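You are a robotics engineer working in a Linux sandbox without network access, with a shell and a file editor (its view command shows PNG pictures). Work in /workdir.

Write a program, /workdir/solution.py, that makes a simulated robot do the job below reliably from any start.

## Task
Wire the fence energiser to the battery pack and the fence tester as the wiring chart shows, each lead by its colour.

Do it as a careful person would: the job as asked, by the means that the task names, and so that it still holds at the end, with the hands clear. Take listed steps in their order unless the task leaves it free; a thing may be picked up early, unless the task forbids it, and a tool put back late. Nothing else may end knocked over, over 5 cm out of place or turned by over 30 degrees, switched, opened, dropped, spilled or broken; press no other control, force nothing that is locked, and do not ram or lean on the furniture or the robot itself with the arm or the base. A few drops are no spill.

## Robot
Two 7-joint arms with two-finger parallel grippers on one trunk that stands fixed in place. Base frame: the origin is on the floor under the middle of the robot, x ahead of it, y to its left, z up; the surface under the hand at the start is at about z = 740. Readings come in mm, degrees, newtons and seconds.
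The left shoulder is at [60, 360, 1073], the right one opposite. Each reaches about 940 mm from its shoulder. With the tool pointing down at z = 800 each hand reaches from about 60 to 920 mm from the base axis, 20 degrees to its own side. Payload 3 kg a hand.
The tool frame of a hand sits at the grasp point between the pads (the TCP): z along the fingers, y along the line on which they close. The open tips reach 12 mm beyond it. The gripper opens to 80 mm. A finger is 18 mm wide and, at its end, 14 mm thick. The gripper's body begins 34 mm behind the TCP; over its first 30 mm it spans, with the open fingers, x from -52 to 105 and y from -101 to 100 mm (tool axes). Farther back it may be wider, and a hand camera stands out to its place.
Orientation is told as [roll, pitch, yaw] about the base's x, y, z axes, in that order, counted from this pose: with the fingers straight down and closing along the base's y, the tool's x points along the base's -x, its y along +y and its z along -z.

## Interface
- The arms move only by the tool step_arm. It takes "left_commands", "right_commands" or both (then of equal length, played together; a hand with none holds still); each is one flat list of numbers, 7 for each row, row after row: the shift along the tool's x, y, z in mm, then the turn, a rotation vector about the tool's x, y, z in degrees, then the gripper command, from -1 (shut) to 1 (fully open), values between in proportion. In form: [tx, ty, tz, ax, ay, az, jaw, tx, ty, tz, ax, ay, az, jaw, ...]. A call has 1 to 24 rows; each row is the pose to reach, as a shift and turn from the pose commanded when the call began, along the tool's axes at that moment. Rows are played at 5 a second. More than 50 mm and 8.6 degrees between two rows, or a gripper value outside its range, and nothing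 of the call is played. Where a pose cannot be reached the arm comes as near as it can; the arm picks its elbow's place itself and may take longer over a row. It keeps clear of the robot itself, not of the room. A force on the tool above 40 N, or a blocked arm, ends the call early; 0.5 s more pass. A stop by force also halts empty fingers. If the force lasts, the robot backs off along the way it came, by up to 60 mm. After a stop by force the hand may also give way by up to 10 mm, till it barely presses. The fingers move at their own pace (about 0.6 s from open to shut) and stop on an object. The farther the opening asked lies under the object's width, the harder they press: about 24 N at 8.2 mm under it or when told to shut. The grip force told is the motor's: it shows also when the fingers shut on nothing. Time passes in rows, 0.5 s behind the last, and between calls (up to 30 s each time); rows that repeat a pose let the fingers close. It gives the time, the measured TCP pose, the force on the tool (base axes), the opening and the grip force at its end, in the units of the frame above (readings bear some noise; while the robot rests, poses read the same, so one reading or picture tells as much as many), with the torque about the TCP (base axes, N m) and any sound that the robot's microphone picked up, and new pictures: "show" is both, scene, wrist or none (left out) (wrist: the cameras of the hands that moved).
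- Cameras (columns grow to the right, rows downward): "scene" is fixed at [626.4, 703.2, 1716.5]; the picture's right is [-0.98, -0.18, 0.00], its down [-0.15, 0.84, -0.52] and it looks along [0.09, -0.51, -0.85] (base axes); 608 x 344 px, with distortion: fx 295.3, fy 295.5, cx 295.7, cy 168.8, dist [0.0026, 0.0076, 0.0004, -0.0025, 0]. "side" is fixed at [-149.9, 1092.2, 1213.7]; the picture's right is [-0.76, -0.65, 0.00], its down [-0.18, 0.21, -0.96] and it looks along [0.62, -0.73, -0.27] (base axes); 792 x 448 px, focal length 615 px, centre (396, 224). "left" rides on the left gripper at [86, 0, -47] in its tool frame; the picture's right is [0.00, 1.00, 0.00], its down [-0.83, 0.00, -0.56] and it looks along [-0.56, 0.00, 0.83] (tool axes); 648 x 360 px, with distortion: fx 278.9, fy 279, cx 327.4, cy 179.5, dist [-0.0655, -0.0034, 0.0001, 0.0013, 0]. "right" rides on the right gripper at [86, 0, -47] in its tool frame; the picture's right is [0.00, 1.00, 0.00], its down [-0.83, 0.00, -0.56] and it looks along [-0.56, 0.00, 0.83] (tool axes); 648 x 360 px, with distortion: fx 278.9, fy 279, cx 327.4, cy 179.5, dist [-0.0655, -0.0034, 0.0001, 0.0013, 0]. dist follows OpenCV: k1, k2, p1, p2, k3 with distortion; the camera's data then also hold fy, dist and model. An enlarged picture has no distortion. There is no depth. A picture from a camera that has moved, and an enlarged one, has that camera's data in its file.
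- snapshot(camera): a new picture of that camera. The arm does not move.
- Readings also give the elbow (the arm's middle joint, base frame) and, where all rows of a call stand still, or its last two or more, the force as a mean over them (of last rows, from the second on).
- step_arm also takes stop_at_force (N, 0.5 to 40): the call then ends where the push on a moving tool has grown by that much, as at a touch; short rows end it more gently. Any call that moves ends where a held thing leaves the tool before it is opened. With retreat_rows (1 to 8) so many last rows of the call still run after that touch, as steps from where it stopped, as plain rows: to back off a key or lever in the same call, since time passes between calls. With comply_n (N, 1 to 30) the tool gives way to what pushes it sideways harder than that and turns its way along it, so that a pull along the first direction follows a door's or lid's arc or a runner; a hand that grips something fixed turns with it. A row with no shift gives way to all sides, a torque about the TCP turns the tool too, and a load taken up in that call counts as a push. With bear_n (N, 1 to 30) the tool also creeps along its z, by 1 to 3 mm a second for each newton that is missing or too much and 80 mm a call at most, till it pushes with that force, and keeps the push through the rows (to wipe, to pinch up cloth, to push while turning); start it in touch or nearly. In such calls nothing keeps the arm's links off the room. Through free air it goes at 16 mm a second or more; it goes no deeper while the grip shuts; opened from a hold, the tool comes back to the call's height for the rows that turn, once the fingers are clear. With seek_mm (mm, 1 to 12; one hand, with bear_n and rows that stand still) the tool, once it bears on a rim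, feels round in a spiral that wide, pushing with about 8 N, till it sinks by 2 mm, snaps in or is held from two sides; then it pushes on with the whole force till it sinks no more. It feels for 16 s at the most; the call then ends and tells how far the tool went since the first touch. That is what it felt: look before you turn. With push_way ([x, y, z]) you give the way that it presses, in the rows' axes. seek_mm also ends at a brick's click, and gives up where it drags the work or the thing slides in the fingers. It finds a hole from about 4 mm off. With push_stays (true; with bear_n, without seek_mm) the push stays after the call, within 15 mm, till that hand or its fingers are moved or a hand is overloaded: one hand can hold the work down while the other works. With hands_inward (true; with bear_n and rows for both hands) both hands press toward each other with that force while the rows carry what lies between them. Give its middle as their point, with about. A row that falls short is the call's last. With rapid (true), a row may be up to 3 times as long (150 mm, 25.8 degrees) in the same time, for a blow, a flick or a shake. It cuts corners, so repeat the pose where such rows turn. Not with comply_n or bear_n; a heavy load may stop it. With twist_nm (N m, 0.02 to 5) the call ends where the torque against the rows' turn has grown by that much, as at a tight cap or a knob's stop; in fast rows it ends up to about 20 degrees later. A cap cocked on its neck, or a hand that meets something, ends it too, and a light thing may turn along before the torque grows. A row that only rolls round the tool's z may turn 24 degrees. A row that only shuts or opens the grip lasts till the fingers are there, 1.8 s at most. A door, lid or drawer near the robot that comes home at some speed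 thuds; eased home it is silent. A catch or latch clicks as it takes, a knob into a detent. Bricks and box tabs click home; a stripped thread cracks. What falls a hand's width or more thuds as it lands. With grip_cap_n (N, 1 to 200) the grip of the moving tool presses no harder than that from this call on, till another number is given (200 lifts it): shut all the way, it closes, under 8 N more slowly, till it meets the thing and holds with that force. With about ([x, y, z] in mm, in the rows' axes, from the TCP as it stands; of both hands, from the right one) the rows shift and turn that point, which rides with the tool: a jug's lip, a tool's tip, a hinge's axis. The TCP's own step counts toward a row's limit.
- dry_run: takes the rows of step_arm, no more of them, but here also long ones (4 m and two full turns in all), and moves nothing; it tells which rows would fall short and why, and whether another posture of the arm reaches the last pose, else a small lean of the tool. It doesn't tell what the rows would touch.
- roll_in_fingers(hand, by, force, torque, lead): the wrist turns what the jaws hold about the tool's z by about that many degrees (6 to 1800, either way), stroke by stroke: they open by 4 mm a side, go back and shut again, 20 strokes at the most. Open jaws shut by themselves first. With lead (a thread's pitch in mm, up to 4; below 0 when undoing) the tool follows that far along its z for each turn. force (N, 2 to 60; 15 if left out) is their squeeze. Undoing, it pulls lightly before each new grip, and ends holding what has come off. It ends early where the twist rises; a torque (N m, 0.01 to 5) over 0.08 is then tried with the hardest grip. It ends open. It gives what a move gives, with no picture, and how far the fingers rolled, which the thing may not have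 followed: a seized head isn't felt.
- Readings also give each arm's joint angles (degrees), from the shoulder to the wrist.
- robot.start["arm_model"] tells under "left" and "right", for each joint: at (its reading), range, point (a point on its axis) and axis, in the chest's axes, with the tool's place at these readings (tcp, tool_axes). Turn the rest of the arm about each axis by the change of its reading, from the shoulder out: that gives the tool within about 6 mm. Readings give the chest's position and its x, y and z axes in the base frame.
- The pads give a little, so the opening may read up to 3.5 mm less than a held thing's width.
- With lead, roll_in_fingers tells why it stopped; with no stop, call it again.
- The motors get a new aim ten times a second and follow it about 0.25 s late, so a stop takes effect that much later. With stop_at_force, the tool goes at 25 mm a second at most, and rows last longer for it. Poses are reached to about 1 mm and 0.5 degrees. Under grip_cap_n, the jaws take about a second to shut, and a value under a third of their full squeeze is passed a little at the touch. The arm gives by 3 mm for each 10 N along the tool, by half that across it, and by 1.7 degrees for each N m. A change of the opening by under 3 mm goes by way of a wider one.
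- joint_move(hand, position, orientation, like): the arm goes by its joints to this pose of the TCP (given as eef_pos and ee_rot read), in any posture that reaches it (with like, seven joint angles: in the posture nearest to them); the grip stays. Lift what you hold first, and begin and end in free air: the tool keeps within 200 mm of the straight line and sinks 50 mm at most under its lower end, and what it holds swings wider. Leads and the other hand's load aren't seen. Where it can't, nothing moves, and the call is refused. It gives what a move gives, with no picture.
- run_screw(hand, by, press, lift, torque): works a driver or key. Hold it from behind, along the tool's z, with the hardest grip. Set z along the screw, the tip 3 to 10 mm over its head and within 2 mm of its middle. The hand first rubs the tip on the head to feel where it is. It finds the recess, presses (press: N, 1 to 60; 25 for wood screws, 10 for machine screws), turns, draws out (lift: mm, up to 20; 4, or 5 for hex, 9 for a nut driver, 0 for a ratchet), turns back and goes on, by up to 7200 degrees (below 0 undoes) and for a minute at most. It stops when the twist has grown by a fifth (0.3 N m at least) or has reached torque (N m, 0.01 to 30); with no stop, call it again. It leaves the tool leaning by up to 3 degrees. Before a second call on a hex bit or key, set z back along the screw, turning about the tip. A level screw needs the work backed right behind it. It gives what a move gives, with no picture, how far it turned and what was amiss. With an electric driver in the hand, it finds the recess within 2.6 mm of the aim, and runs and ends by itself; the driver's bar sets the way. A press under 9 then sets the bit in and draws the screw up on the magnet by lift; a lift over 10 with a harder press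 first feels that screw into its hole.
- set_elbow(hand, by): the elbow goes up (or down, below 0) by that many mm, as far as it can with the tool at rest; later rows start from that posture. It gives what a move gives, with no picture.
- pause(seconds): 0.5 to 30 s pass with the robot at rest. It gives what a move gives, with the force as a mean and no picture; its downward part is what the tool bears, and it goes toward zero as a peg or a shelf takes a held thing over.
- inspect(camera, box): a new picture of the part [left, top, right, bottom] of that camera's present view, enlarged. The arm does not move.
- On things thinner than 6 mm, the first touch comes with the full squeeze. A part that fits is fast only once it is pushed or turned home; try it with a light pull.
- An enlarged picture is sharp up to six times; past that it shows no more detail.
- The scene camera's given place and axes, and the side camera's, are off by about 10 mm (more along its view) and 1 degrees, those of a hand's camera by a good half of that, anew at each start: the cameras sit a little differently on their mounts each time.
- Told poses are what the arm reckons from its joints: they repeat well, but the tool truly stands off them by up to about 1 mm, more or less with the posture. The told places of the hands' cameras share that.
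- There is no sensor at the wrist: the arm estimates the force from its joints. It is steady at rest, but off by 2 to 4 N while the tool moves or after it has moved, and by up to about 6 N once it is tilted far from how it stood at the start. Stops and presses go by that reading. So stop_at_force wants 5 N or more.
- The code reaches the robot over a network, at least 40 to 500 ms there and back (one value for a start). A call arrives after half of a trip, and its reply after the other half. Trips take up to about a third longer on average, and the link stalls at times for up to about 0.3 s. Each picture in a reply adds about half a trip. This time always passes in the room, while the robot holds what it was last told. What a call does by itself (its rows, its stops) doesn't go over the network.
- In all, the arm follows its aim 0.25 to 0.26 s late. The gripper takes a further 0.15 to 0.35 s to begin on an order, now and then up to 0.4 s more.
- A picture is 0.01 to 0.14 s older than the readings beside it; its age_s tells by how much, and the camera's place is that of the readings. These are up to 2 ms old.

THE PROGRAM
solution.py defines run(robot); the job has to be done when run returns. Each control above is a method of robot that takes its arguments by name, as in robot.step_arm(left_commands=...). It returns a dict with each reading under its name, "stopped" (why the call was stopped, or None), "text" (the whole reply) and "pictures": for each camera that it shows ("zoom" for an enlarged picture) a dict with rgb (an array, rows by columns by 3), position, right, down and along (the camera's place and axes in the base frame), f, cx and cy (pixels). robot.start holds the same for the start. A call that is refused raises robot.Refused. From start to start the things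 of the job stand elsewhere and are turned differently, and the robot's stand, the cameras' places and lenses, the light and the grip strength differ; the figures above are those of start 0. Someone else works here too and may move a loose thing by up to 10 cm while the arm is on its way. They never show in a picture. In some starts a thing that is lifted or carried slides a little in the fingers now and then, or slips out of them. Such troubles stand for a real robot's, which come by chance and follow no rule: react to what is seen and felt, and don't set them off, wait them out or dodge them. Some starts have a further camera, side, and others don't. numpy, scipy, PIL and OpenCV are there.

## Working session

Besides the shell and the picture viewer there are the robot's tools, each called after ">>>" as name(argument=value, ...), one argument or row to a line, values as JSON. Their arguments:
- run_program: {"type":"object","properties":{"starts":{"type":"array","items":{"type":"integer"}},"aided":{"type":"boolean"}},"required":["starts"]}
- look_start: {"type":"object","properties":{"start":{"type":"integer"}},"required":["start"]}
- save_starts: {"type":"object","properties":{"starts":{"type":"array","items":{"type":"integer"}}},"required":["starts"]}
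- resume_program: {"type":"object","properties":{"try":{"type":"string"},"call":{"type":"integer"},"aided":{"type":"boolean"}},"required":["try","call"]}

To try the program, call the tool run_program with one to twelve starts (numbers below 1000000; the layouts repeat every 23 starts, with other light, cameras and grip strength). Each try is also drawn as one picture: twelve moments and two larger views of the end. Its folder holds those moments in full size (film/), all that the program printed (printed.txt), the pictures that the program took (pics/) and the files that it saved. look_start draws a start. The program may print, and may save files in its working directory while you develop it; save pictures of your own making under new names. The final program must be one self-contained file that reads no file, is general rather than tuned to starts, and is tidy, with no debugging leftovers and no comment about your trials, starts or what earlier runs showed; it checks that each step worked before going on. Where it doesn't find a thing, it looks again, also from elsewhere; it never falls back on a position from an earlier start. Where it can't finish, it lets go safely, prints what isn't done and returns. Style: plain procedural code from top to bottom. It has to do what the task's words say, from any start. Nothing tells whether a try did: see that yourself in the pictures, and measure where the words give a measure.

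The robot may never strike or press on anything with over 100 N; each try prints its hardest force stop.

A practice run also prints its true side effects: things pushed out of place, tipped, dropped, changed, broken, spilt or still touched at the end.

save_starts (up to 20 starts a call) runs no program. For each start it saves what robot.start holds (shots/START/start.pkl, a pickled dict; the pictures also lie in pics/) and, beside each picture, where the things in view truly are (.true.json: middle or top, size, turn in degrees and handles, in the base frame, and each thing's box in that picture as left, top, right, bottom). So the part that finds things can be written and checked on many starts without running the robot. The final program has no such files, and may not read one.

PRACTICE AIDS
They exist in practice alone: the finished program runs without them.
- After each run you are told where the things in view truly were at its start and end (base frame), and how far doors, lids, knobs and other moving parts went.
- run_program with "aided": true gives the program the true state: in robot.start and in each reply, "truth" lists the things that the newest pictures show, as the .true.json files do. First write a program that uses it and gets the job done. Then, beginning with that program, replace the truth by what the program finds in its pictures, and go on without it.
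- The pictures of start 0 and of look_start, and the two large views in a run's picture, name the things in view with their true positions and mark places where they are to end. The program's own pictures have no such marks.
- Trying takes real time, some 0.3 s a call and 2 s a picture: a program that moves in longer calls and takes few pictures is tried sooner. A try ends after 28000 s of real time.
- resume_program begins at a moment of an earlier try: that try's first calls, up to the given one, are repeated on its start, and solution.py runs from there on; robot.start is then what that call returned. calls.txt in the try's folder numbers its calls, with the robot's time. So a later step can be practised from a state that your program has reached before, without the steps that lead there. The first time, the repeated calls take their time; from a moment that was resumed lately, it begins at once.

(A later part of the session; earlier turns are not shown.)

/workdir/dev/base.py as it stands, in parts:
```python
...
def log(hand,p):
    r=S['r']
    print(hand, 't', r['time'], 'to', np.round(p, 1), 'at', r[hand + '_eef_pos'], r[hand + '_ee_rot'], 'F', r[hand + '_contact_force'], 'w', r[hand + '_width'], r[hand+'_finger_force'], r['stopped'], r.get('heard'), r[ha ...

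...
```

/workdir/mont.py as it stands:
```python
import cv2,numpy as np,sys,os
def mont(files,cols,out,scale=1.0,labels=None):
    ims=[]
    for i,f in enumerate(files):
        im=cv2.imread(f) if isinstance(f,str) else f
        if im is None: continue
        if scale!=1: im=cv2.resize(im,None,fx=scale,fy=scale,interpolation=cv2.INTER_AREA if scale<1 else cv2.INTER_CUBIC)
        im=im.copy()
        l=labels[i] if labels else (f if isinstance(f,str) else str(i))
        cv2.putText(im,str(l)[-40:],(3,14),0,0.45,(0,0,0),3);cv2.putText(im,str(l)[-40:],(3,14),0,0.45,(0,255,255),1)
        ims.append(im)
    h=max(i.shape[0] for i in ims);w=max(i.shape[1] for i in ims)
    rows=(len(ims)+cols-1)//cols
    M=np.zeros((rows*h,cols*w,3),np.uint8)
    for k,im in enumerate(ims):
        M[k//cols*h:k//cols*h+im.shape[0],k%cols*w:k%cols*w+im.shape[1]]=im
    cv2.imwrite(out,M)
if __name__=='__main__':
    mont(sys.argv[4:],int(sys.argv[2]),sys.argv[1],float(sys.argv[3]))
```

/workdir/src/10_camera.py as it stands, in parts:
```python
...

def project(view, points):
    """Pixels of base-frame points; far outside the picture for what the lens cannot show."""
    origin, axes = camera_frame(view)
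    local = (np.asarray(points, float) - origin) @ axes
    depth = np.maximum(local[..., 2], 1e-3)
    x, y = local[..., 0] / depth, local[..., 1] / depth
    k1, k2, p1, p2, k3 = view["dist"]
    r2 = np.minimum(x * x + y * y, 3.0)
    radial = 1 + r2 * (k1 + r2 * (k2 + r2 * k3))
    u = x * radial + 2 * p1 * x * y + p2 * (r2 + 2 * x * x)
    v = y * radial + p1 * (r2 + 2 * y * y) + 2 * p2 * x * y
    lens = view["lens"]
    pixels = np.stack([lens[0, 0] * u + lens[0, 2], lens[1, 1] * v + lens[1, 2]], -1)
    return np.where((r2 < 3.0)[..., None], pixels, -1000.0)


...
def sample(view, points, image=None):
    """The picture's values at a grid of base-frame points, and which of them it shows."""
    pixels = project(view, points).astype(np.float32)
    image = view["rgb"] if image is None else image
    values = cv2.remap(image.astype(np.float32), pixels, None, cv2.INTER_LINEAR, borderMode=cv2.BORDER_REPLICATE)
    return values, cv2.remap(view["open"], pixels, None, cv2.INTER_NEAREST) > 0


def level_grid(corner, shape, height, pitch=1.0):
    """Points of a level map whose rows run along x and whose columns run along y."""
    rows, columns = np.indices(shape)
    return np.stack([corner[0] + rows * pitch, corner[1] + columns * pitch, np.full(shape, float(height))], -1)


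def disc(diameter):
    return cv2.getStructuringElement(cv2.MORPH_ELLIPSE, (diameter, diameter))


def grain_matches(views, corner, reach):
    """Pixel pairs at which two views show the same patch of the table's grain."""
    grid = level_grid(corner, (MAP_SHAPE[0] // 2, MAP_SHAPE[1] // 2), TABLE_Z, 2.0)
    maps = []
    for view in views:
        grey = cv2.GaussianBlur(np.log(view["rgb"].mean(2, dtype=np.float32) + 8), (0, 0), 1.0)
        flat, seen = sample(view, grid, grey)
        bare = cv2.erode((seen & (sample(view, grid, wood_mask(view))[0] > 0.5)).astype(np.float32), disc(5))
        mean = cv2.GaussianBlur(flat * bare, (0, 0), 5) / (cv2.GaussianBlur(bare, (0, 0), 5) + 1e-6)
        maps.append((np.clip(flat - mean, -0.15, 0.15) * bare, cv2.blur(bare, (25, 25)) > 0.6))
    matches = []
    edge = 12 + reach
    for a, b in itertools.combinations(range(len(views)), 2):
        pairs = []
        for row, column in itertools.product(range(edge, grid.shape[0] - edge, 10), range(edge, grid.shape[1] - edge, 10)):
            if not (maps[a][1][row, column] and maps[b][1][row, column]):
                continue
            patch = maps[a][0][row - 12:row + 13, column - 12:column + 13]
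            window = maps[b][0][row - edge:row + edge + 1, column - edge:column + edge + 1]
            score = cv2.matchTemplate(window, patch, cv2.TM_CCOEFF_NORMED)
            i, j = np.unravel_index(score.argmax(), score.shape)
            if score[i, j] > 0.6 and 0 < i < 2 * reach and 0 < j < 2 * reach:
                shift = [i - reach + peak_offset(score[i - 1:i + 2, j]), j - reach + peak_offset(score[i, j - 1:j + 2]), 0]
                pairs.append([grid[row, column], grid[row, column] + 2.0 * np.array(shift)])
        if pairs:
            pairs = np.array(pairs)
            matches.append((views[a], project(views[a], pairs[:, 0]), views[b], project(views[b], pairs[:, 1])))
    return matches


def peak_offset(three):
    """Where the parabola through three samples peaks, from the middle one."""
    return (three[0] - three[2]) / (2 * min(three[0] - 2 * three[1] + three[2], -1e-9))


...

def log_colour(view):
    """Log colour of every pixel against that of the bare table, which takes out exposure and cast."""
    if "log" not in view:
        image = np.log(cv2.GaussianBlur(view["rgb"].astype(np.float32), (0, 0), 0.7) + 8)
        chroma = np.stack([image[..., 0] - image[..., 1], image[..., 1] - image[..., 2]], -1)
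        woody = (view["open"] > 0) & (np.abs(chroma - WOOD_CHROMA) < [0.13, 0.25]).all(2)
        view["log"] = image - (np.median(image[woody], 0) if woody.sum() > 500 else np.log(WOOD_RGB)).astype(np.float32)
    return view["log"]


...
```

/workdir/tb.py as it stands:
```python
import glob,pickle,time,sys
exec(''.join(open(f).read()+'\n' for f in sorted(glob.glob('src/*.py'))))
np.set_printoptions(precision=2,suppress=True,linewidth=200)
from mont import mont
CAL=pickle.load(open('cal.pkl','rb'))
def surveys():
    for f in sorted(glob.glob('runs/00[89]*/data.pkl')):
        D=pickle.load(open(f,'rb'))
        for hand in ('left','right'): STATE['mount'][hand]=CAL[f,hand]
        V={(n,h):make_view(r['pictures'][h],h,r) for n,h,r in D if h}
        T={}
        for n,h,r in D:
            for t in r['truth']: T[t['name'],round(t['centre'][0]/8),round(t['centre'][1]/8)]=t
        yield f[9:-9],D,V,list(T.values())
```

View /workdir/v/a.png

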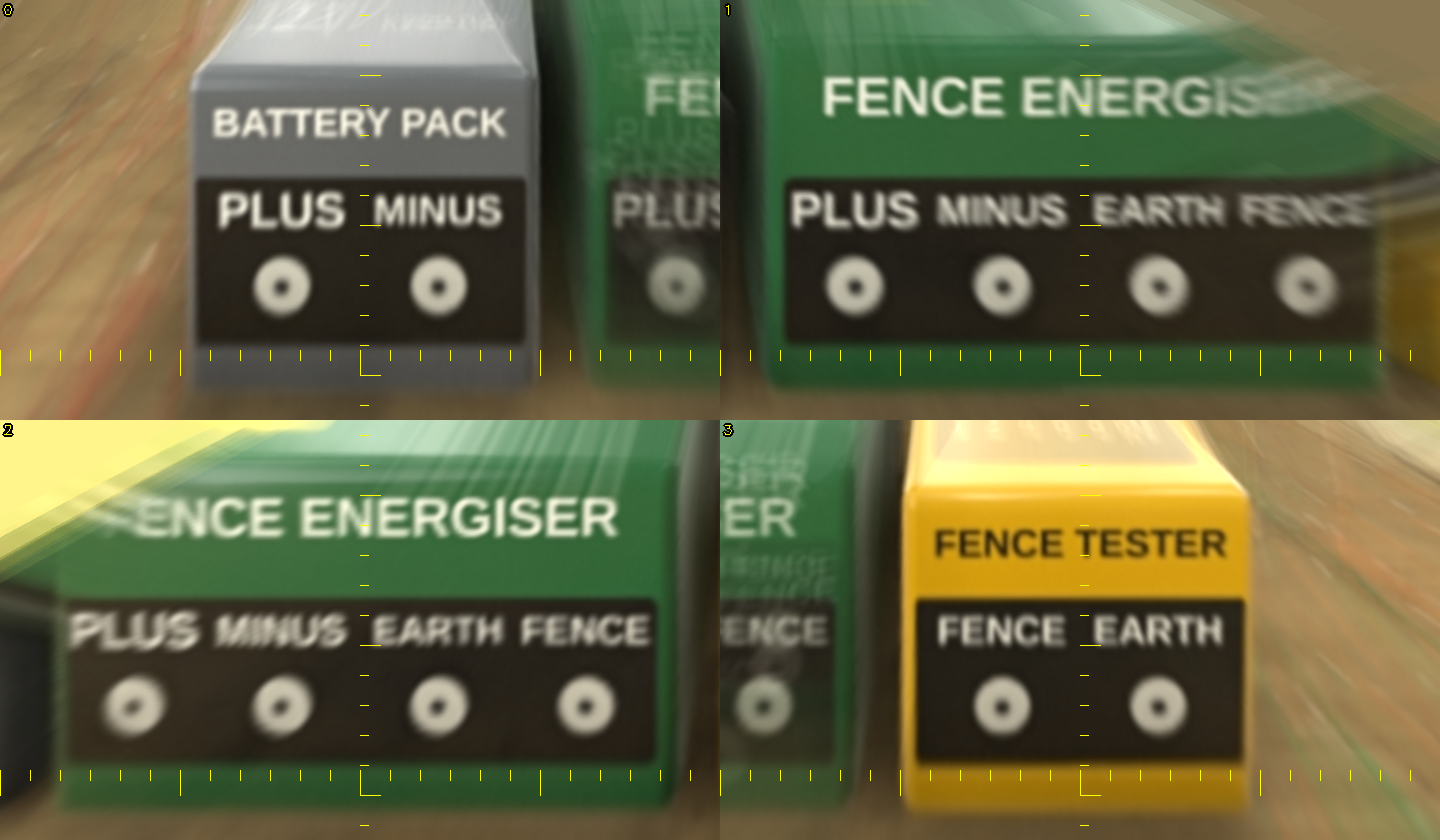

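```bash
cd /workdir && cat > src/00_head.py <<'EOF'
"""Wires the fence energiser to the battery pack and the fence tester.

Each hand works on the two leads of its own side, guided by its own camera. All
lengths are in mm, all angles in degrees, all places in the robot's base frame.
"""
import itertools
import math

import cv2
import numpy as np
from scipy.optimize import least_squares
from scipy.spatial.transform import Rotation

# The wiring chart: for each lead, its socket on the energiser and its socket on the other unit.
WIRING = {
    "red": (("energiser", "PLUS"), ("battery", "PLUS")),
    "black": (("energiser", "MINUS"), ("battery", "MINUS")),
    "orange": (("energiser", "FENCE"), ("tester", "FENCE")),
    "green": (("energiser", "EARTH"), ("tester", "EARTH")),
}
# Tints are (log red/green, log green/blue, log green), each against the bare table.
UNITS = {
    "battery": {"width": 120, "panel": 110, "height": 110, "tint": (-0.16, -0.33, -0.55),
                "sockets": {"PLUS": 26, "MINUS": -26}},
    "energiser": {"width": 210, "panel": 196, "height": 120, "tint": (-0.7, 0.14, -0.5),
                  "sockets": {"PLUS": 75, "MINUS": 26, "EARTH": -26, "FENCE": -75}},
    "tester": {"width": 120, "panel": 110, "height": 110, "tint": (0.1, 1.3, -0.2),
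               "sockets": {"FENCE": 26, "EARTH": -26}},
}
PANEL_TINT = (-0.07, -0.16, -1.2)
LETTERING_TINT = (-0.1, -0.2, -0.65)
RING_TINT = (-0.15, -0.25, 0.15)

TABLE_Z = 740.0
SOCKET_Z = TABLE_Z + 40
MAP_SHAPE = (600, 800)
WOOD_CHROMA = (0.18, 0.4)
WOOD_RGB = (120, 100, 67)
UP = np.array([0.0, 0.0, 1.0])
STATE = {"mount": {"left": np.zeros(6), "right": np.zeros(6)}}


def ahead(yaw):
    """The level unit vector of a heading."""
    return np.array([math.cos(math.radians(yaw)), math.sin(math.radians(yaw)), 0.0])


def told_pose(reading, hand):
    turn = Rotation.from_euler("xyz", reading[hand + "_ee_rot"], degrees=True).as_matrix()
    return np.array(reading[hand + "_eef_pos"], float), turn @ np.diag([-1.0, 1.0, -1.0])

EOF
python - <<'EOF'
s=open('src/10_camera.py').read()
i=s.index('def log_colour')
s=s[:i]+'''def tints(view):
    """The tint of every pixel against that of the bare table, which takes out exposure and colour cast."""
    if "tints" not in view:
        red, green, blue = cv2.split(np.log(cv2.GaussianBlur(view["rgb"].astype(np.float32), (0, 0), 0.7) + 8))
        image = np.dstack([red - green, green - blue, green])
        woody = (view["open"] > 0) & (np.abs(image[..., :2] - WOOD_TINT[:2]) < [0.13, 0.25]).all(2)
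        view["tints"] = image - np.float32(np.median(image[woody], 0) if woody.sum() > 500 else WOOD_TINT)
    return view["tints"]


def wood_mask(view):
    redness, yellowness, light = cv2.split(cv2.GaussianBlur(tints(view), (0, 0), 1.0))
    return (np.abs(redness) < 0.12) & (np.abs(yellowness) < 0.22) & (light > -0.75)

'''
open('src/10_camera.py','w').write(s)
s=open('src/00_head.py').read()
s=s.replace("WOOD_CHROMA = (0.18, 0.4)\nWOOD_RGB = (120, 100, 67)\n","WOOD_TINT = (0.18, 0.4, 4.7)\n")
open('src/00_head.py','w').write(s)
EOF
cat > src/20_units.py <<'EOF'
# ---------------------------------------------------------------- the three units

def face_template(name, pitch):
    """How a unit's face looks from 6 to 86 mm above the table, columns running along y."""
    unit = UNITS[name]
    rows, columns = np.indices((80, unit["width"] - 6))
    up, across = rows + 6.5, columns - columns.mean()
    image = np.full(rows.shape + (3,), unit["tint"], np.float32)
    image[(np.abs(across) < unit["panel"] / 2) & (up > 20) & (up < 76)] = PANEL_TINT
    for offset in unit["sockets"].values():
        radius = np.hypot(across - offset, up - 39.5)
        image[(radius > 2.5) & (radius < 9.5)] = RING_TINT
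        image[(np.abs(across - offset) < 21) & (up > 60) & (up < 70)] = LETTERING_TINT
    return cv2.resize(cv2.GaussianBlur(image, (0, 0), 1.0), None, fx=1 / pitch, fy=1 / pitch, interpolation=cv2.INTER_AREA)


def match_face(view, template, pitch, middle, yaw, reach):
    """Slides a face's template along one upright plane: the best score and the face's middle there."""
    rows, columns = np.indices((template.shape[0], template.shape[1] + 2 * reach))
    across = (columns - columns.mean()) * pitch
    points = middle + across[..., None] * ahead(yaw + 90) + (6 + (rows[..., None] + 0.5) * pitch) * UP
    image, seen = sample(view, points, tints(view))
    image[~seen] = LETTERING_TINT
    image[..., 0] = np.minimum(image[..., 0], 0.15)
    score = cv2.matchTemplate(image, template, cv2.TM_CCOEFF_NORMED)[0]
    best = 1 + score[1:-1].argmax()
    return score[best], middle + (best - reach + np.clip(peak_offset(score[best - 1:best + 2]), -1, 1)) * pitch * ahead(yaw + 90), yaw


def find_unit(view, name, near):
    """The foot of a unit's face and its heading, searched within a hand's length of a place."""
    template = face_template(name, 2)
    fits = [match_face(view, template, 2, near + [shift, 0, 0], yaw, 65) for shift in range(-120, 121, 4) for yaw in range(-24, 25, 8)]
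    template = face_template(name, 1)
    for step in (2.0, 1.0, 0.4):
        _, middle, yaw = max(fits, key=lambda fit: fit[0])
        fits = [match_face(view, template, 1, middle + step * shift * ahead(yaw), yaw + step * turn, 6)
                for shift in range(-2, 3) for turn in range(-3, 4)]
    score, middle, yaw = max(fits, key=lambda fit: fit[0])
    return {"middle": middle, "yaw": yaw, "score": score}

EOF
cat > t2.py <<'EOF'
exec(open('tb.py').read())
N={'battery':'battery pack','energiser':'fence energiser','tester':'fence tester'}
E=[]
for name,D,V,T in surveys():
    print(name,end=' ');t0=time.time()
    for b,h in (('battery','left'),('energiser','left'),('energiser','right'),('tester','right')):
        t=[t for t in T if t['name']==N[b]][-1]
        a=(t['yaw']+45)%90-45
        c=np.array([*t['centre'][:2],740.])-50*ahead(a)
        u=find_unit(V['front',h],b,c+[np.random.uniform(-60,60),np.random.uniform(-60,60),0])
        e=np.r_[(u['middle']-c)[:2],u['yaw']-a,u['score']];E.append(e)
        print(e,end=' ')
    print(round(time.time()-t0,1))
print(np.mean(E,0),np.std(E,0))
EOF
python t2.py
cat > t3.py <<'EOF'
exec(open('tb.py').read())
ims=[]
for k,(name,D,V,T) in enumerate(surveys()):
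  if name in ('start4','start22','start29','start33'):
    for h in ('left','right'):
      y=V['near',h]['tool'][0][1]
      for n in ('turn','far','near'):
        im,ok=sample(V[n,h],level_grid((440,y-330),(600,660),745))
        ims.append((im*ok[...,None])[::-1,::-1,::-1].astype(np.uint8))
mont(ims,6,'v/a.png',0.5)
EOF
python t3.py
```

```text
start0 [-0.32 -0.88  0.    0.87] [-0.09 -0.53  0.    0.78] [ 1.54 -0.75  0.    0.88] [ 1.87 -1.18  0.4   0.93] 5.3
start14 [-0.41 -1.81 -0.4   0.82] [ 0.24 -1.    0.6   0.88] [ 0.11 -2.52  0.4   0.74] [-0.29 -1.45  0.    0.94] 5.3
start22 [ 0.01 -0.88  0.4   0.86] [-0.03  0.26  0.    0.73] [-0.22 -0.21  0.    0.88] [ 0.35 -0.04  0.6   0.91] 5.9
start4 [-0.94  0.83  0.    0.86] [-0.16  0.83  0.    0.76] [-0.74 -0.21  0.    0.87] [-0.6  -0.28  0.    0.93] 5.4
start24 [-1.37  0.68  0.    0.87] [-1.23  2.06  0.4   0.85] [-1.47 -0.46  0.    0.86] [-0.86  0.03  0.4   0.93] 5.9
start25 [-0.85 -2.43  0.4   0.86] [-0.64 -2.52  0.    0.86] [-1.28 -1.97  0.    0.84] [-0.47 -0.81  0.    0.92] 5.6
start26 [-0.3  -0.46  0.    0.87] [-0.18 -0.91  0.    0.89] [-0.84  0.37  0.    0.86] [-0.6  -0.48  0.    0.94] 5.3
start28 [0.07 0.52 0.   0.87] [-0.2   0.36  0.    0.87] [0.8  0.56 0.   0.87] [0.88 0.12 0.   0.93] 5.6
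start29 [-1.72 -0.94  0.    0.85] [-1.99  0.01  0.    0.87] [-0.84 -1.27  0.    0.87] [-0.41 -0.8   0.4   0.92] 5.4
start30 [-1.08 -0.75  0.    0.86] [-1.47 -0.23  0.    0.87] [-0.94 -0.13  0.    0.88] [0.11 0.67 0.   0.93] 5.7
start31 [-0.52  0.47 -0.4   0.86] [-0.07 -0.12  0.    0.85] [-1.17 -0.99  0.    0.84] [ 0.24 -0.39  0.4   0.93] 5.5
start32 [-1.38 -0.73 -0.4   0.86] [-1.66  0.22  0.    0.86] [-1.85 -1.66  0.    0.86] [-1.27 -1.38  0.4   0.93] 5.8
start33 [-1.07 -1.2   0.4   0.86] [-0.99  0.97  0.    0.86] [-0.01 -0.91  0.    0.88] [-0.14 -0.6   0.4   0.94] 5.8
start34 [-0.69 -0.86 -0.4   0.87] [-1.05 -0.2   0.    0.87] [-0.07 -1.55 -0.4   0.88] [-0.09 -1.41  0.    0.92] 5.2
start35 [-0.45 -0.71 -0.4   0.87] [-1.27 -0.17  0.    0.87] [0.25 0.34 0.   0.86] [-0.28 -0.17  0.4   0.93] 5.4
start36 [ 0.91 -1.21  0.    0.86] [ 0.83 -1.29  0.    0.86] [-0.98 -0.83  0.    0.84] [0.06 0.82 1.   0.9 ] 5.6
[-0.46 -0.5   0.07  0.87] [0.77 0.89 0.26 0.04]
```

View /workdir/v/a.png

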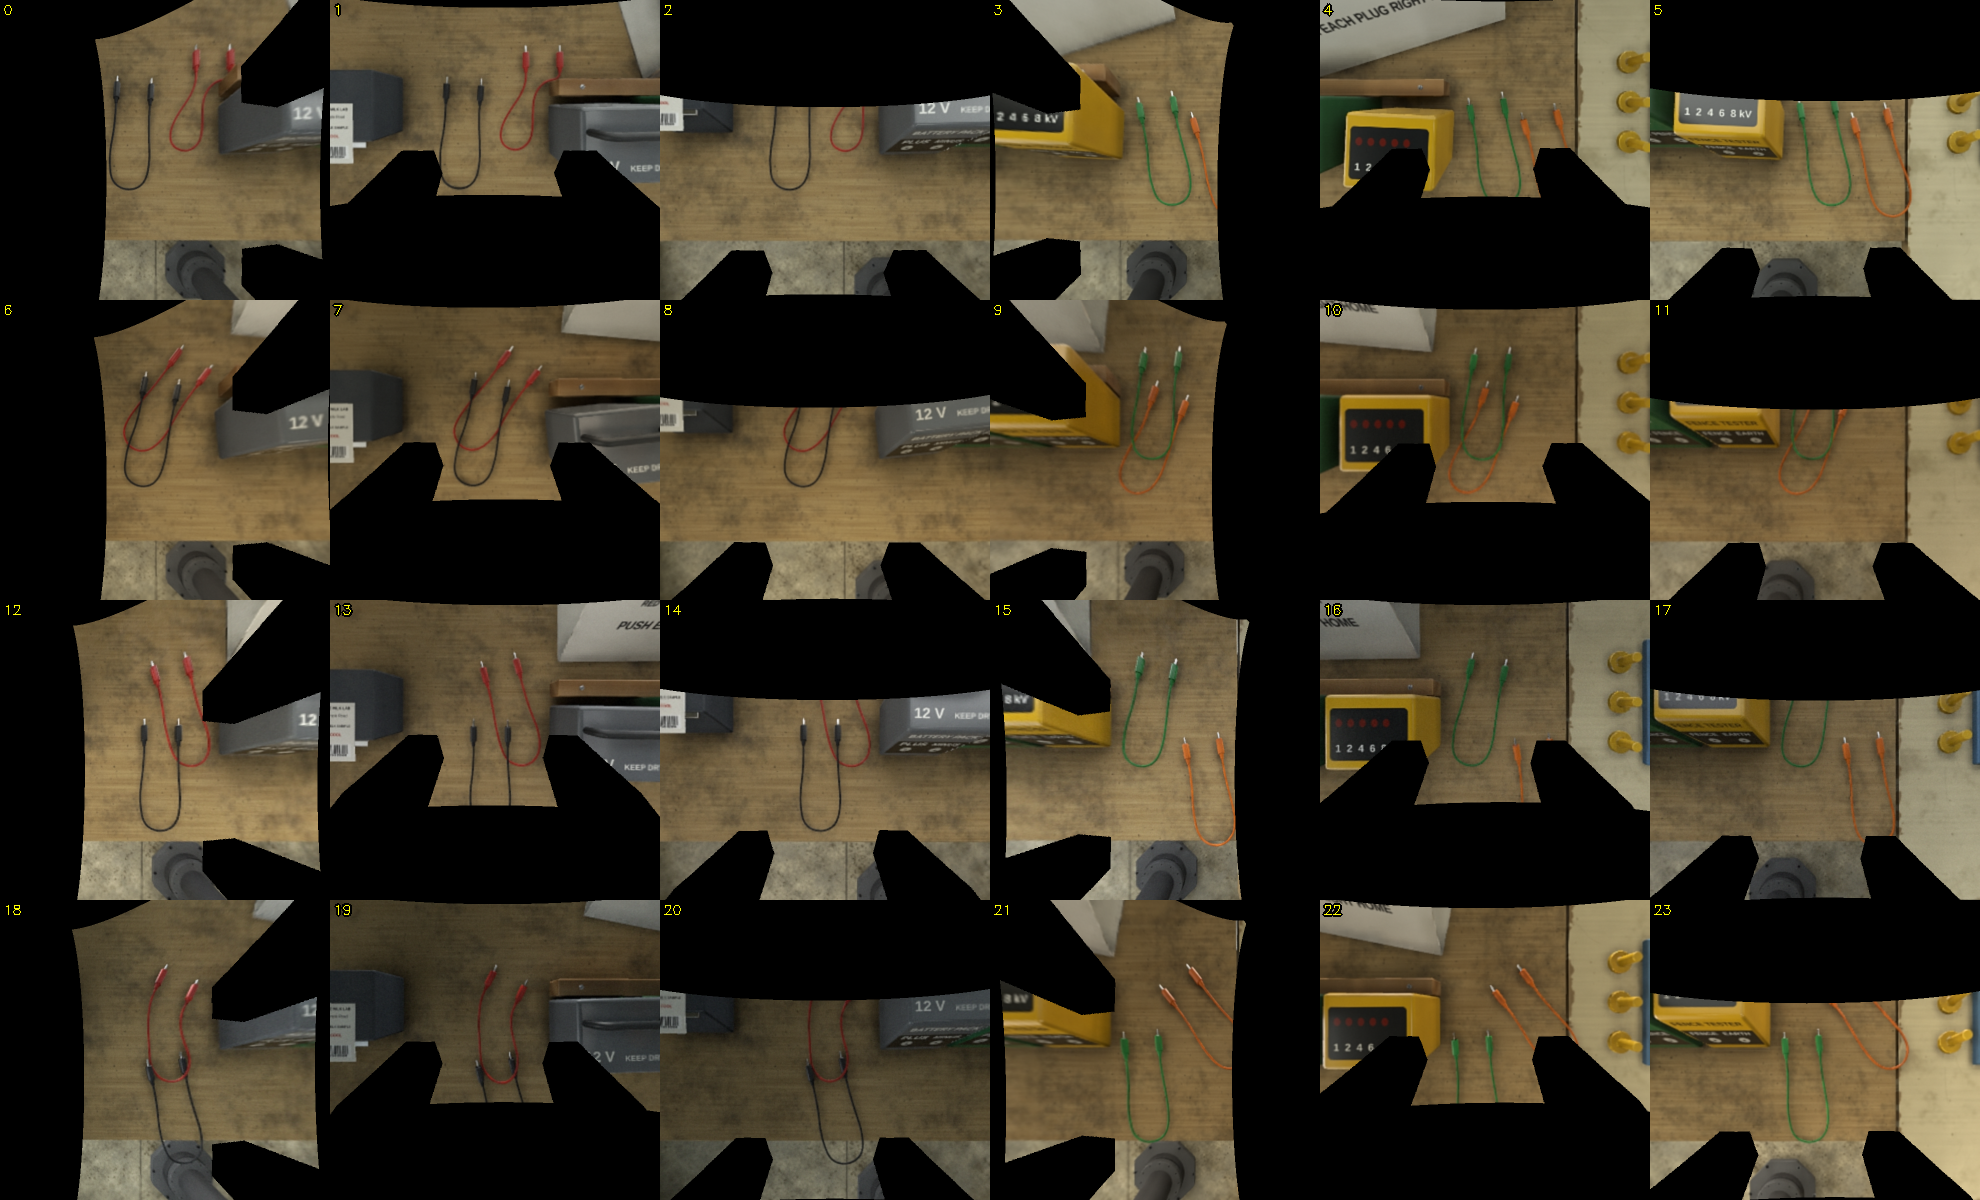

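```bash
cd /workdir && cat > t3.py <<'EOF'
exec(open('tb.py').read())
A={};ims={}
for k,(name,D,V,T) in enumerate(surveys()):
    for (n,h),v in V.items():
      for t in T:
        if not t['name'].endswith('plug'): continue
        c=np.array(t['centre'],float); c[2]=746.5; d=ahead(t['yaw']+90); l=ahead(t['yaw']+180)
        r,cc=np.indices((360,160))/4
        P=c+(35-r)[...,None]*d+(20-cc)[...,None]*l
        im,ok=sample(v,P)
        if not ok.all() or np.linalg.norm((c-v['position'])[:2])>200: continue
        ti,_=sample(v,P,tints(v))
        A.setdefault(t['name'],[]).append(np.r_[ti[110:190,68:92].mean((0,1)),ti[300:340].mean(0)[np.abs(ti[300:340].mean(0)).sum(1).argmax()]])
        ims.setdefault(t['name'],[]).append(im[...,::-1])
out=[]
for k in A:
    print(k,len(A[k]));print(np.percentile(A[k],[2,50,98],axis=0))
    m=np.mean(ims[k],0).astype(np.uint8)
    for s in range(-50,36,5): cv2.line(m,(0,(35-s)*4),(6 if s else 20,(35-s)*4),(0,255,255))
    out+=[m]+[i.astype(np.uint8) for i in ims[k][::12][:5]]
mont(out,12,'v/a.png',0.9)
EOF
python t3.py
```

```text
black plug 57
[[-0.17 -0.36 -0.96 -0.11 -0.29 -1.11]
 [-0.16 -0.34 -0.75 -0.06 -0.17 -0.77]
 [-0.05 -0.32 -0.5   0.55 -0.08 -0.44]]
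red plug 58
[[ 0.64 -0.3  -0.79  0.56 -0.2  -0.92]
 [ 0.81 -0.25 -0.6   0.7  -0.14 -0.54]
 [ 0.92 -0.22 -0.34  0.88 -0.09 -0.31]]
green plug 71
[[-0.97  0.11 -0.15 -0.92  0.19 -0.27]
 [-0.91  0.24  0.02 -0.67  0.24 -0.04]
 [-0.72  0.29  0.17 -0.51  0.29  0.13]]
orange plug 66
[[ 0.07  0.18 -0.26 -0.74  0.24 -0.32]
 [ 0.45  0.41 -0.13  0.38  0.35 -0.13]
 [ 0.48  0.54  0.    0.44  0.5   0.03]]
```

View /workdir/v/a.png

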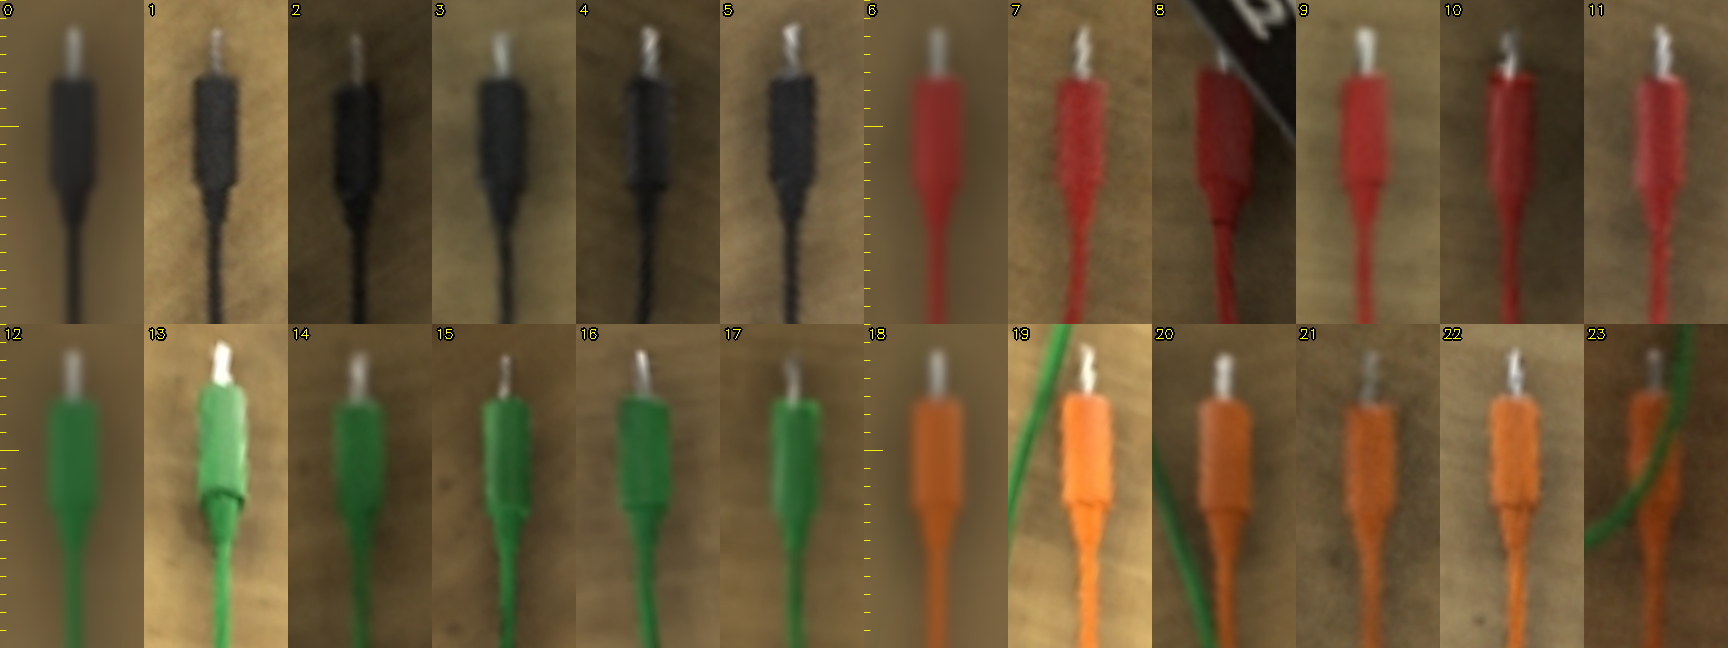

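```bash
cd /workdir && python - <<'EOF'
s=open('src/00_head.py').read()
s=s.replace("PANEL_TINT =","""LEAD_TINTS = {"red": (0.8, -0.22, -0.6), "black": (-0.12, -0.28, -0.75), "orange": (0.44, 0.4, -0.13), "green": (-0.85, 0.24, 0.0)}
PANEL_TINT =""")
s=s.replace("MAP_SHAPE =","PLUG_Z = TABLE_Z + 6.5\nMAP_SHAPE =")
s=s.replace('np.zeros(6)}}','np.zeros(6)}, "units": {}}')
open('src/00_head.py','w').write(s)
EOF
cat >> src/20_units.py <<'EOF'

def unit_corners(name, depth=(0, 100), grown=0):
    """The four corners on the table of a unit's body, or of a slice of it behind its face."""
    unit = STATE["units"][name]
    half = UNITS[name]["width"] / 2 + grown
    outline = [(depth[0] - grown, -half), (depth[0] - grown, half), (depth[1] + grown, half), (depth[1] + grown, -half)]
    return np.array([unit["middle"] + back * ahead(unit["yaw"]) + left * ahead(unit["yaw"] + 90) for back, left in outline])


def socket_pose(socket):
    """The mouth of a socket, and the heading along which a plug goes in."""
    name, label = socket
    unit = STATE["units"][name]
    return unit["middle"] + UNITS[name]["sockets"][label] * ahead(unit["yaw"] + 90) + (SOCKET_Z - TABLE_Z) * UP, unit["yaw"]

EOF
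cat > src/30_leads.py <<'EOF'
# ---------------------------------------------------------------- leads and obstacles

def level_map(views, corner, shape, height):
    """The views merged into one map of 1 mm cells: where each lead lies, and where the table is bare."""
    grid = level_grid(corner, shape, height)
    merged = np.zeros(shape + (3,), np.float32)
    nearest = np.full(shape, np.inf)
    bare = np.zeros(shape, bool)
    for view in views:
        free = np.ones_like(view["open"])
        for name in STATE["units"]:
            foot = unit_corners(name)
            pixels = project(view, np.concatenate([foot, foot + UNITS[name]["height"] * UP]), bounded=False)
            cv2.fillConvexPoly(free, cv2.convexHull(np.clip(pixels, -1e4, 1e4).astype(np.int32)), 0)
        image, seen = sample(view, grid, np.dstack([tints(view), free]))
        seen &= image[..., 3] > 0.5
        distance = np.where(seen, np.linalg.norm(grid - view["position"], axis=2), np.inf)
        merged[distance < nearest] = image[distance < nearest, :3]
        nearest = np.minimum(nearest, distance)
        bare |= seen & looks_bare(image)
    seen = np.isfinite(nearest)
    merged[..., 2] -= cv2.medianBlur(np.clip(128 + 50 * merged[..., 2], 0, 255).astype(np.uint8), 51) / 50 - 128 / 50
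    merged *= TINT_WEIGHTS
    leads = {}
    for colour, tint in LEAD_TINTS.items():
        tint = np.float32(tint) * TINT_WEIGHTS
        share = merged @ tint / (tint @ tint)
        astray = np.linalg.norm(merged - share[..., None] * tint, axis=2) / np.linalg.norm(tint)
        leads[colour] = np.clip((share - 0.5 * astray - 0.2) / 0.4, 0, 1) * seen
    return {"corner": np.array(corner[:2], float), "height": height, "seen": seen, "bare": bare, "leads": leads}


def look_up(scene, layer, points):
    """A map layer's values under base-frame points."""
    cells = np.clip(np.rint(np.asarray(points)[..., :2] - scene["corner"]).astype(int), 0, np.array(layer.shape) - 1)
    return layer[cells[..., 0], cells[..., 1]]


def plug_template():
    """Weights for a plug seen from above, rows running toward its pin, the barrel's middle in the centre."""
    along, across = np.mgrid[-40:41, -12:13]
    half_width = np.where(along >= -15, 6.5, np.interp(along, [-27, -15], [2.3, 4.7]))
    body = (along <= 15) & (np.abs(across) <= half_width)
    around = ~body & (along > -27) & (along < 28) & (np.abs(across) <= half_width + 4)
    return np.float32(body / body.sum() - around / around.sum()) / 2


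def match_plug(evidence, template, cell, yaw):
    """The best score of a plug with this heading near a cell, and its middle."""
    axes = np.column_stack([ahead(yaw)[:2], ahead(yaw + 90)[:2]])
    cells = cell + np.moveaxis(np.mgrid[-56:57, -17:18], 0, -1) @ axes.T
    patch = cv2.remap(evidence, np.float32(cells[..., ::-1]), None, cv2.INTER_LINEAR)
    score = cv2.matchTemplate(patch, template, cv2.TM_CCORR)
    i, j = np.add(np.unravel_index(score[1:-1, 1:-1].argmax(), score[1:-1, 1:-1].shape), 1)
    shift = [i - 16, j - 5] + np.clip([peak_offset(score[i - 1:i + 2, j]), peak_offset(score[i, j - 1:j + 2])], -1, 1)
    return score[i, j], cell + axes @ shift, yaw


def find_plugs(scene, colour):
    """The plugs of a lead that lie at the map's height, the best match first."""
    own = scene["leads"][colour]
    others = np.max([mask for name, mask in scene["leads"].items() if name != colour], 0)
    evidence = np.float32((own - (1 - own) * (1 - others)) * scene["seen"])
    template = plug_template()
    thick = cv2.filter2D(np.float32(own), -1, disc(13) / disc(13).sum())
    plugs = []
    for _ in range(10):
        cell = np.array(np.unravel_index(thick.argmax(), thick.shape))
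        if thick.max() < 0.6:
            break
        cv2.circle(thick, cell[::-1].tolist(), 24, 0, -1)
        score, cell, yaw = max((match_plug(evidence, template, cell, yaw) for yaw in range(-180, 180, 8)), key=lambda fit: fit[0])
        score, cell, yaw = max((match_plug(evidence, template, cell, yaw + turn) for turn in range(-7, 8)), key=lambda fit: fit[0])
        middle = np.append(scene["corner"] + cell, scene["height"])
        if score > PLUG_SCORE and all(np.linalg.norm(middle - plug["middle"]) > 12 for plug in plugs):
            plugs.append({"middle": middle, "yaw": float(yaw), "score": score})
    return sorted(plugs, key=lambda plug: -plug["score"])


def trace_cable(scene, colour, plug):
    """Points 10 mm apart along a plug's cable, from its taper on, for as far as it can be followed."""
    mask = cv2.GaussianBlur(np.float32(scene["leads"][colour]), (0, 0), 1.5)
    point, yaw = plug["middle"] - 27 * ahead(plug["yaw"]), plug["yaw"] + 180
    points = [point]
    for _ in range(CABLE_LENGTH // 10):
        turns = np.arange(-45, 46, 3)
        rays = point + np.arange(3, 17)[:, None, None] * np.array([ahead(yaw + turn) for turn in turns])
        support = look_up(scene, mask, rays).mean(0) * np.cos(np.radians(turns)) ** 0.5
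        if support.max() < 0.08:
            break
        yaw += turns[support.argmax()]
        point = point + 10 * ahead(yaw)
        points.append(point)
    return np.array(points)


def table_edge(scene):
    """How far ahead the table's front edge is: where the bare wood begins."""
    share = (scene["wood"].sum(1) + 1) / (scene["seen"].sum(1) + 2)
    return scene["corner"][0] + np.argmax(share[6:250] - share[:244]) + 3


def obstacle_heights(scene):
    """The height to keep above, for each cell: the units, and whatever else is neither table nor lead."""
    strange = cv2.morphologyEx(np.uint8(scene["seen"] & ~scene["bare"]), cv2.MORPH_OPEN, disc(35))
    strange[:int(STATE["edge"] - scene["corner"][0]) + 10] = 0
    heights = 90 * strange
    solids = [(unit_corners(name, (100, 165)), 45) for name in STATE["units"]]
    solids += [(unit_corners(name), UNITS[name]["height"]) for name in STATE["units"]]
    solids += [(unit_corners("battery", (35, 65)), 145)]
    for corners, height in solids:
        cv2.fillConvexPoly(heights, np.int32(corners[:, 1::-1] - scene["corner"][::-1]), height)
    heights = cv2.dilate(heights, disc(2 * MARGIN + 1))
    return np.where(heights > 0, TABLE_Z + heights + MARGIN, 0)

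EOF
python - <<'EOF'
s=open('src/10_camera.py').read()
i=s.index('def wood_mask')
s=s[:i]+'''def looks_bare(image):
    """Where an image of tints shows a bare table top."""
    redness, yellowness, light = cv2.split(cv2.GaussianBlur(image[..., :3], (0, 0), 1.0))
    return (np.abs(redness) < 0.13) & (np.abs(yellowness) < 0.2) & (light > -0.75)

'''
s=s.replace("sample(view, grid, wood_mask(view))[0] > 0.5","looks_bare(sample(view, grid, tints(view))[0])").replace("(seen & (looks_bare(sample(view, grid, tints(view))[0])))","(seen & looks_bare(sample(view, grid, tints(view))[0]))")
s=s.replace("def project(view, points):","def project(view, points, bounded=True):")
s=s.replace("    return np.where((r2 < 3.0)[..., None], pixels, -1000.0)","    return np.where((r2 < 3.0)[..., None], pixels, -1000.0) if bounded else pixels")
open('src/10_camera.py','w').write(s)
s=open('src/00_head.py').read()
s=s.replace("UP = ","TINT_WEIGHTS = np.float32([1, 1, 0.5])\nPLUG_SCORE = 0.5\nCABLE_LENGTH = 380\nMARGIN = 8\nUP = ")
open('src/00_head.py','w').write(s)
EOF
cat > dbg.py <<'EOF'
def draw_scene(scene, views, plugs=(), traces=(), heights=None, marks=()):
    grid=level_grid(scene['corner'],scene['seen'].shape,scene['height'])
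    im=np.zeros(grid.shape,np.float32); near=np.full(grid.shape[:2],np.inf)
    for v in views:
        a,ok=sample(v,grid); d=np.where(ok,np.linalg.norm(grid-v['position'],axis=2),np.inf)
        im[d<near]=a[d<near]; near=np.minimum(near,d)
    im=np.ascontiguousarray(im[...,::-1]).astype(np.uint8)
    px=lambda p: tuple(int(round(v)) for v in (np.asarray(p)[:2]-scene['corner'])[::-1])
    if heights is not None:
        im[cv2.morphologyEx(np.float32(heights),cv2.MORPH_GRADIENT,disc(3))>0]=(255,0,255)
    for t in traces:
        for p in t: cv2.circle(im,px(p),2,(255,255,0),-1)
    for p in plugs:
        cv2.arrowedLine(im,px(p['middle']),px(p['middle']+45*ahead(p['yaw'])),(255,255,255),2)
    for a,b in marks: cv2.arrowedLine(im,px(a),px(b),(0,255,255),2)
    return np.ascontiguousarray(im[::-1,::-1])
EOF
cat > t3.py <<'EOF'
exec(open('tb.py').read()); exec(open('dbg.py').read())
N={'battery':'battery pack','energiser':'fence energiser','tester':'fence tester'}
ims=[];E=[];STATE['edge']=560
for k,(name,D,V,T) in enumerate(surveys()):
    for b in N:
        t=[t for t in T if t['name']==N[b]][-1]; a=(t['yaw']+45)%90-45
        STATE['units'][b]={'middle':np.array([*t['centre'][:2],740.])-50*ahead(a),'yaw':a}
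    for h,cols in (('left',('red','black')),('right',('orange','green'))):
        y=V['near',h]['tool'][0][1]; t0=time.time()
        views=[V['far',h],V['near',h]]
        sc=level_map(views,(440,y-400),MAP_SHAPE,745)
        P=[];TR=[]
        print(name,h,end=' ')
        for c in cols:
            for p in find_plugs(sc,c):
                t=min([t for t in T if t['name']==c+' plug'],key=lambda t:np.linalg.norm(t['centre']-p['middle']))
                e=p['middle']-t['centre']; e=np.array([e@ahead(p['yaw'])+2,e@ahead(p['yaw']+90),p['yaw']-t['yaw']-90])
                tr=trace_cable(sc,c,p);P.append(p);TR.append(tr)
                print(c[0],round(float(p['score']),2),len(tr),e.round(1) if np.abs(e).max()>2.5 else '',end=' ')
        ims.append(draw_scene(sc,views,P,TR,obstacle_heights(sc)))
        print(round(time.time()-t0,1))
mont(ims[:16],4,'v/a.png',0.58);mont(ims[16:],4,'v/b.png',0.58)
EOF
python t3.py
```

```text
start0 left r 0.88 39  r 0.87 39  b 0.85 13  b 0.85 20  b 0.57 1 [-274.1   53.3  -52. ] b 0.51 5 [110.1 230.5 185. ] 0.7
start0 right o 0.82 39  o 0.81 39  o 0.55 3 [269.6  82.5 -93. ] g 0.87 39  g 0.87 39  0.7
start14 left r 0.87 39  r 0.83 39  b 0.81 39  b 0.78 39  b 0.66 22 [-270.9  -41.2  105. ] 0.8
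start14 right o 0.85 39  o 0.82 39  g 0.86 12  g 0.83 19  0.7
start22 left r 0.86 39  r 0.79 39  b 0.87 39  b 0.85 39  b 0.52 3 [ 105.4 -270.5 -179. ] b 0.51 10 [254.4 -14.  -86. ] 0.8
start22 right o 0.87 39  o 0.83 39  g 0.88 39  g 0.88 39  0.7
start4 left r 0.84 39  r 0.81 39  b 0.87 39  b 0.79 39  b 0.54 9 [202.4 -10.3 -79. ] b 0.51 1 [-335.3 -103.9  -80. ] 0.8
start4 right o 0.84 32  o 0.82 4 [-3. -0.  0.] o 0.53 4 [262.5  13.8 -71. ] g 0.87 39  g 0.86 39  0.7
start24 left r 0.86 39  r 0.85 39  b 0.85 39  b 0.84 39  0.8
start24 right o 0.86 39  o 0.85 39  g 0.85 12  g 0.83 13  g 0.52 39 [ 16.3 325.9 -88. ] 0.9
start25 left r 0.85 39  r 0.84 39  b 0.82 39  b 0.8 39  b 0.56 3 [ 108.7 -225.2 -200. ] 0.8
start25 right o 0.85 39  o 0.84 39  g 0.88 39  g 0.86 39  0.7
start26 left r 0.85 19 [-3.9 -0.9  2. ] r 0.84 17 [-4.1 -1.4  1. ] b 0.85 18  b 0.84 13  b 0.52 1 [-282.6   35.1  -72. ] 0.7
start26 right o 0.84 19 [-2.2 -1.1 -3. ] o 0.8 18  o 0.55 12 [ 124.6   -6.  -176. ] g 0.88 9  g 0.86 23  0.8
start28 left r 0.87 39  r 0.87 39  b 0.8 39  b 0.77 39  b 0.52 1 [-261.7   12.7  -77. ] 0.8
start28 right o 0.85 39  o 0.82 25  g 0.86 16  g 0.85 21  0.7
start29 left r 0.87 39  r 0.85 39 [-2.6 -1.4 -2. ] b 0.83 39  b 0.83 39  b 0.54 9 [199.6  63.9 -90. ] b 0.54 1 [-330.3  -20.1  -92. ] b 0.52 1 [-335.8 -180.9  104. ] b 0.52 39 [-255.7 -184.3   97. ] b 0.52 7 [-132.5  -56.3   93. ] 0.7
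start29 right o 0.85 17  o 0.85 17  g 0.89 39  g 0.88 39  0.7
start30 left r 0.85 39  r 0.85 39  b 0.82 39  b 0.8 39  0.8
start30 right o 0.81 39  o 0.71 39  o 0.5 3 [ 209.2 -138.7 -120. ] g 0.86 39  g 0.85 39  0.8
start31 left r 0.84 39  r 0.75 39  b 0.71 39  b 0.54 1 [-251.8 -150.  -119. ] b 0.51 39 [-226.8  -81.2   64. ] 0.7
start31 right o 0.78 39  o 0.5 39 [-18.6  -3.4  -5. ] g 0.87 12  g 0.86 39  0.8
start32 left r 0.87 39  r 0.85 39  b 0.84 39  b 0.81 39  b 0.64 9 [  84.7 -319.6 -190. ] b 0.54 1 [-286.4  -37.7  106. ] 0.9
start32 right o 0.88 39 [-2.7  0.   0. ] o 0.87 39  g 0.86 39  g 0.86 39  0.7
start33 left r 0.85 39  r 0.85 39  b 0.68 39 [ 1.  -3.2 -4. ] b 0.54 1 [-340.7   71.1 -103. ] b 0.54 39  0.8
start33 right o 0.85 39  o 0.82 39  o 0.5 12 [ 123.5   -7.6 -173. ] g 0.85 39  g 0.85 39  0.8
start34 left r 0.85 39  r 0.78 39  b 0.85 17  b 0.83 14  0.9
start34 right o 0.85 39  o 0.81 39 [-3.2 -0.5 -1. ] g 0.87 39  g 0.85 39 [-2.8 -0.4  2. ] 0.7
start35 left r 0.86 39  r 0.81 39  b 0.82 39  b 0.81 39  b 0.57 39 [-176.1  -80.2  103. ] b 0.53 3 [207.3  91.8 -81. ] 0.9
start35 right o 0.86 39 [-3.3 -0.1 -1. ] o 0.83 39 [-2.7  0.  -1. ] g 0.81 39  g 0.78 39  0.8
start36 left r 0.88 39  r 0.86 39  b 0.86 39  b 0.84 39  0.7
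start36 right o 0.86 39  o 0.83 39  g 0.89 39  g 0.87 39  0.7
```

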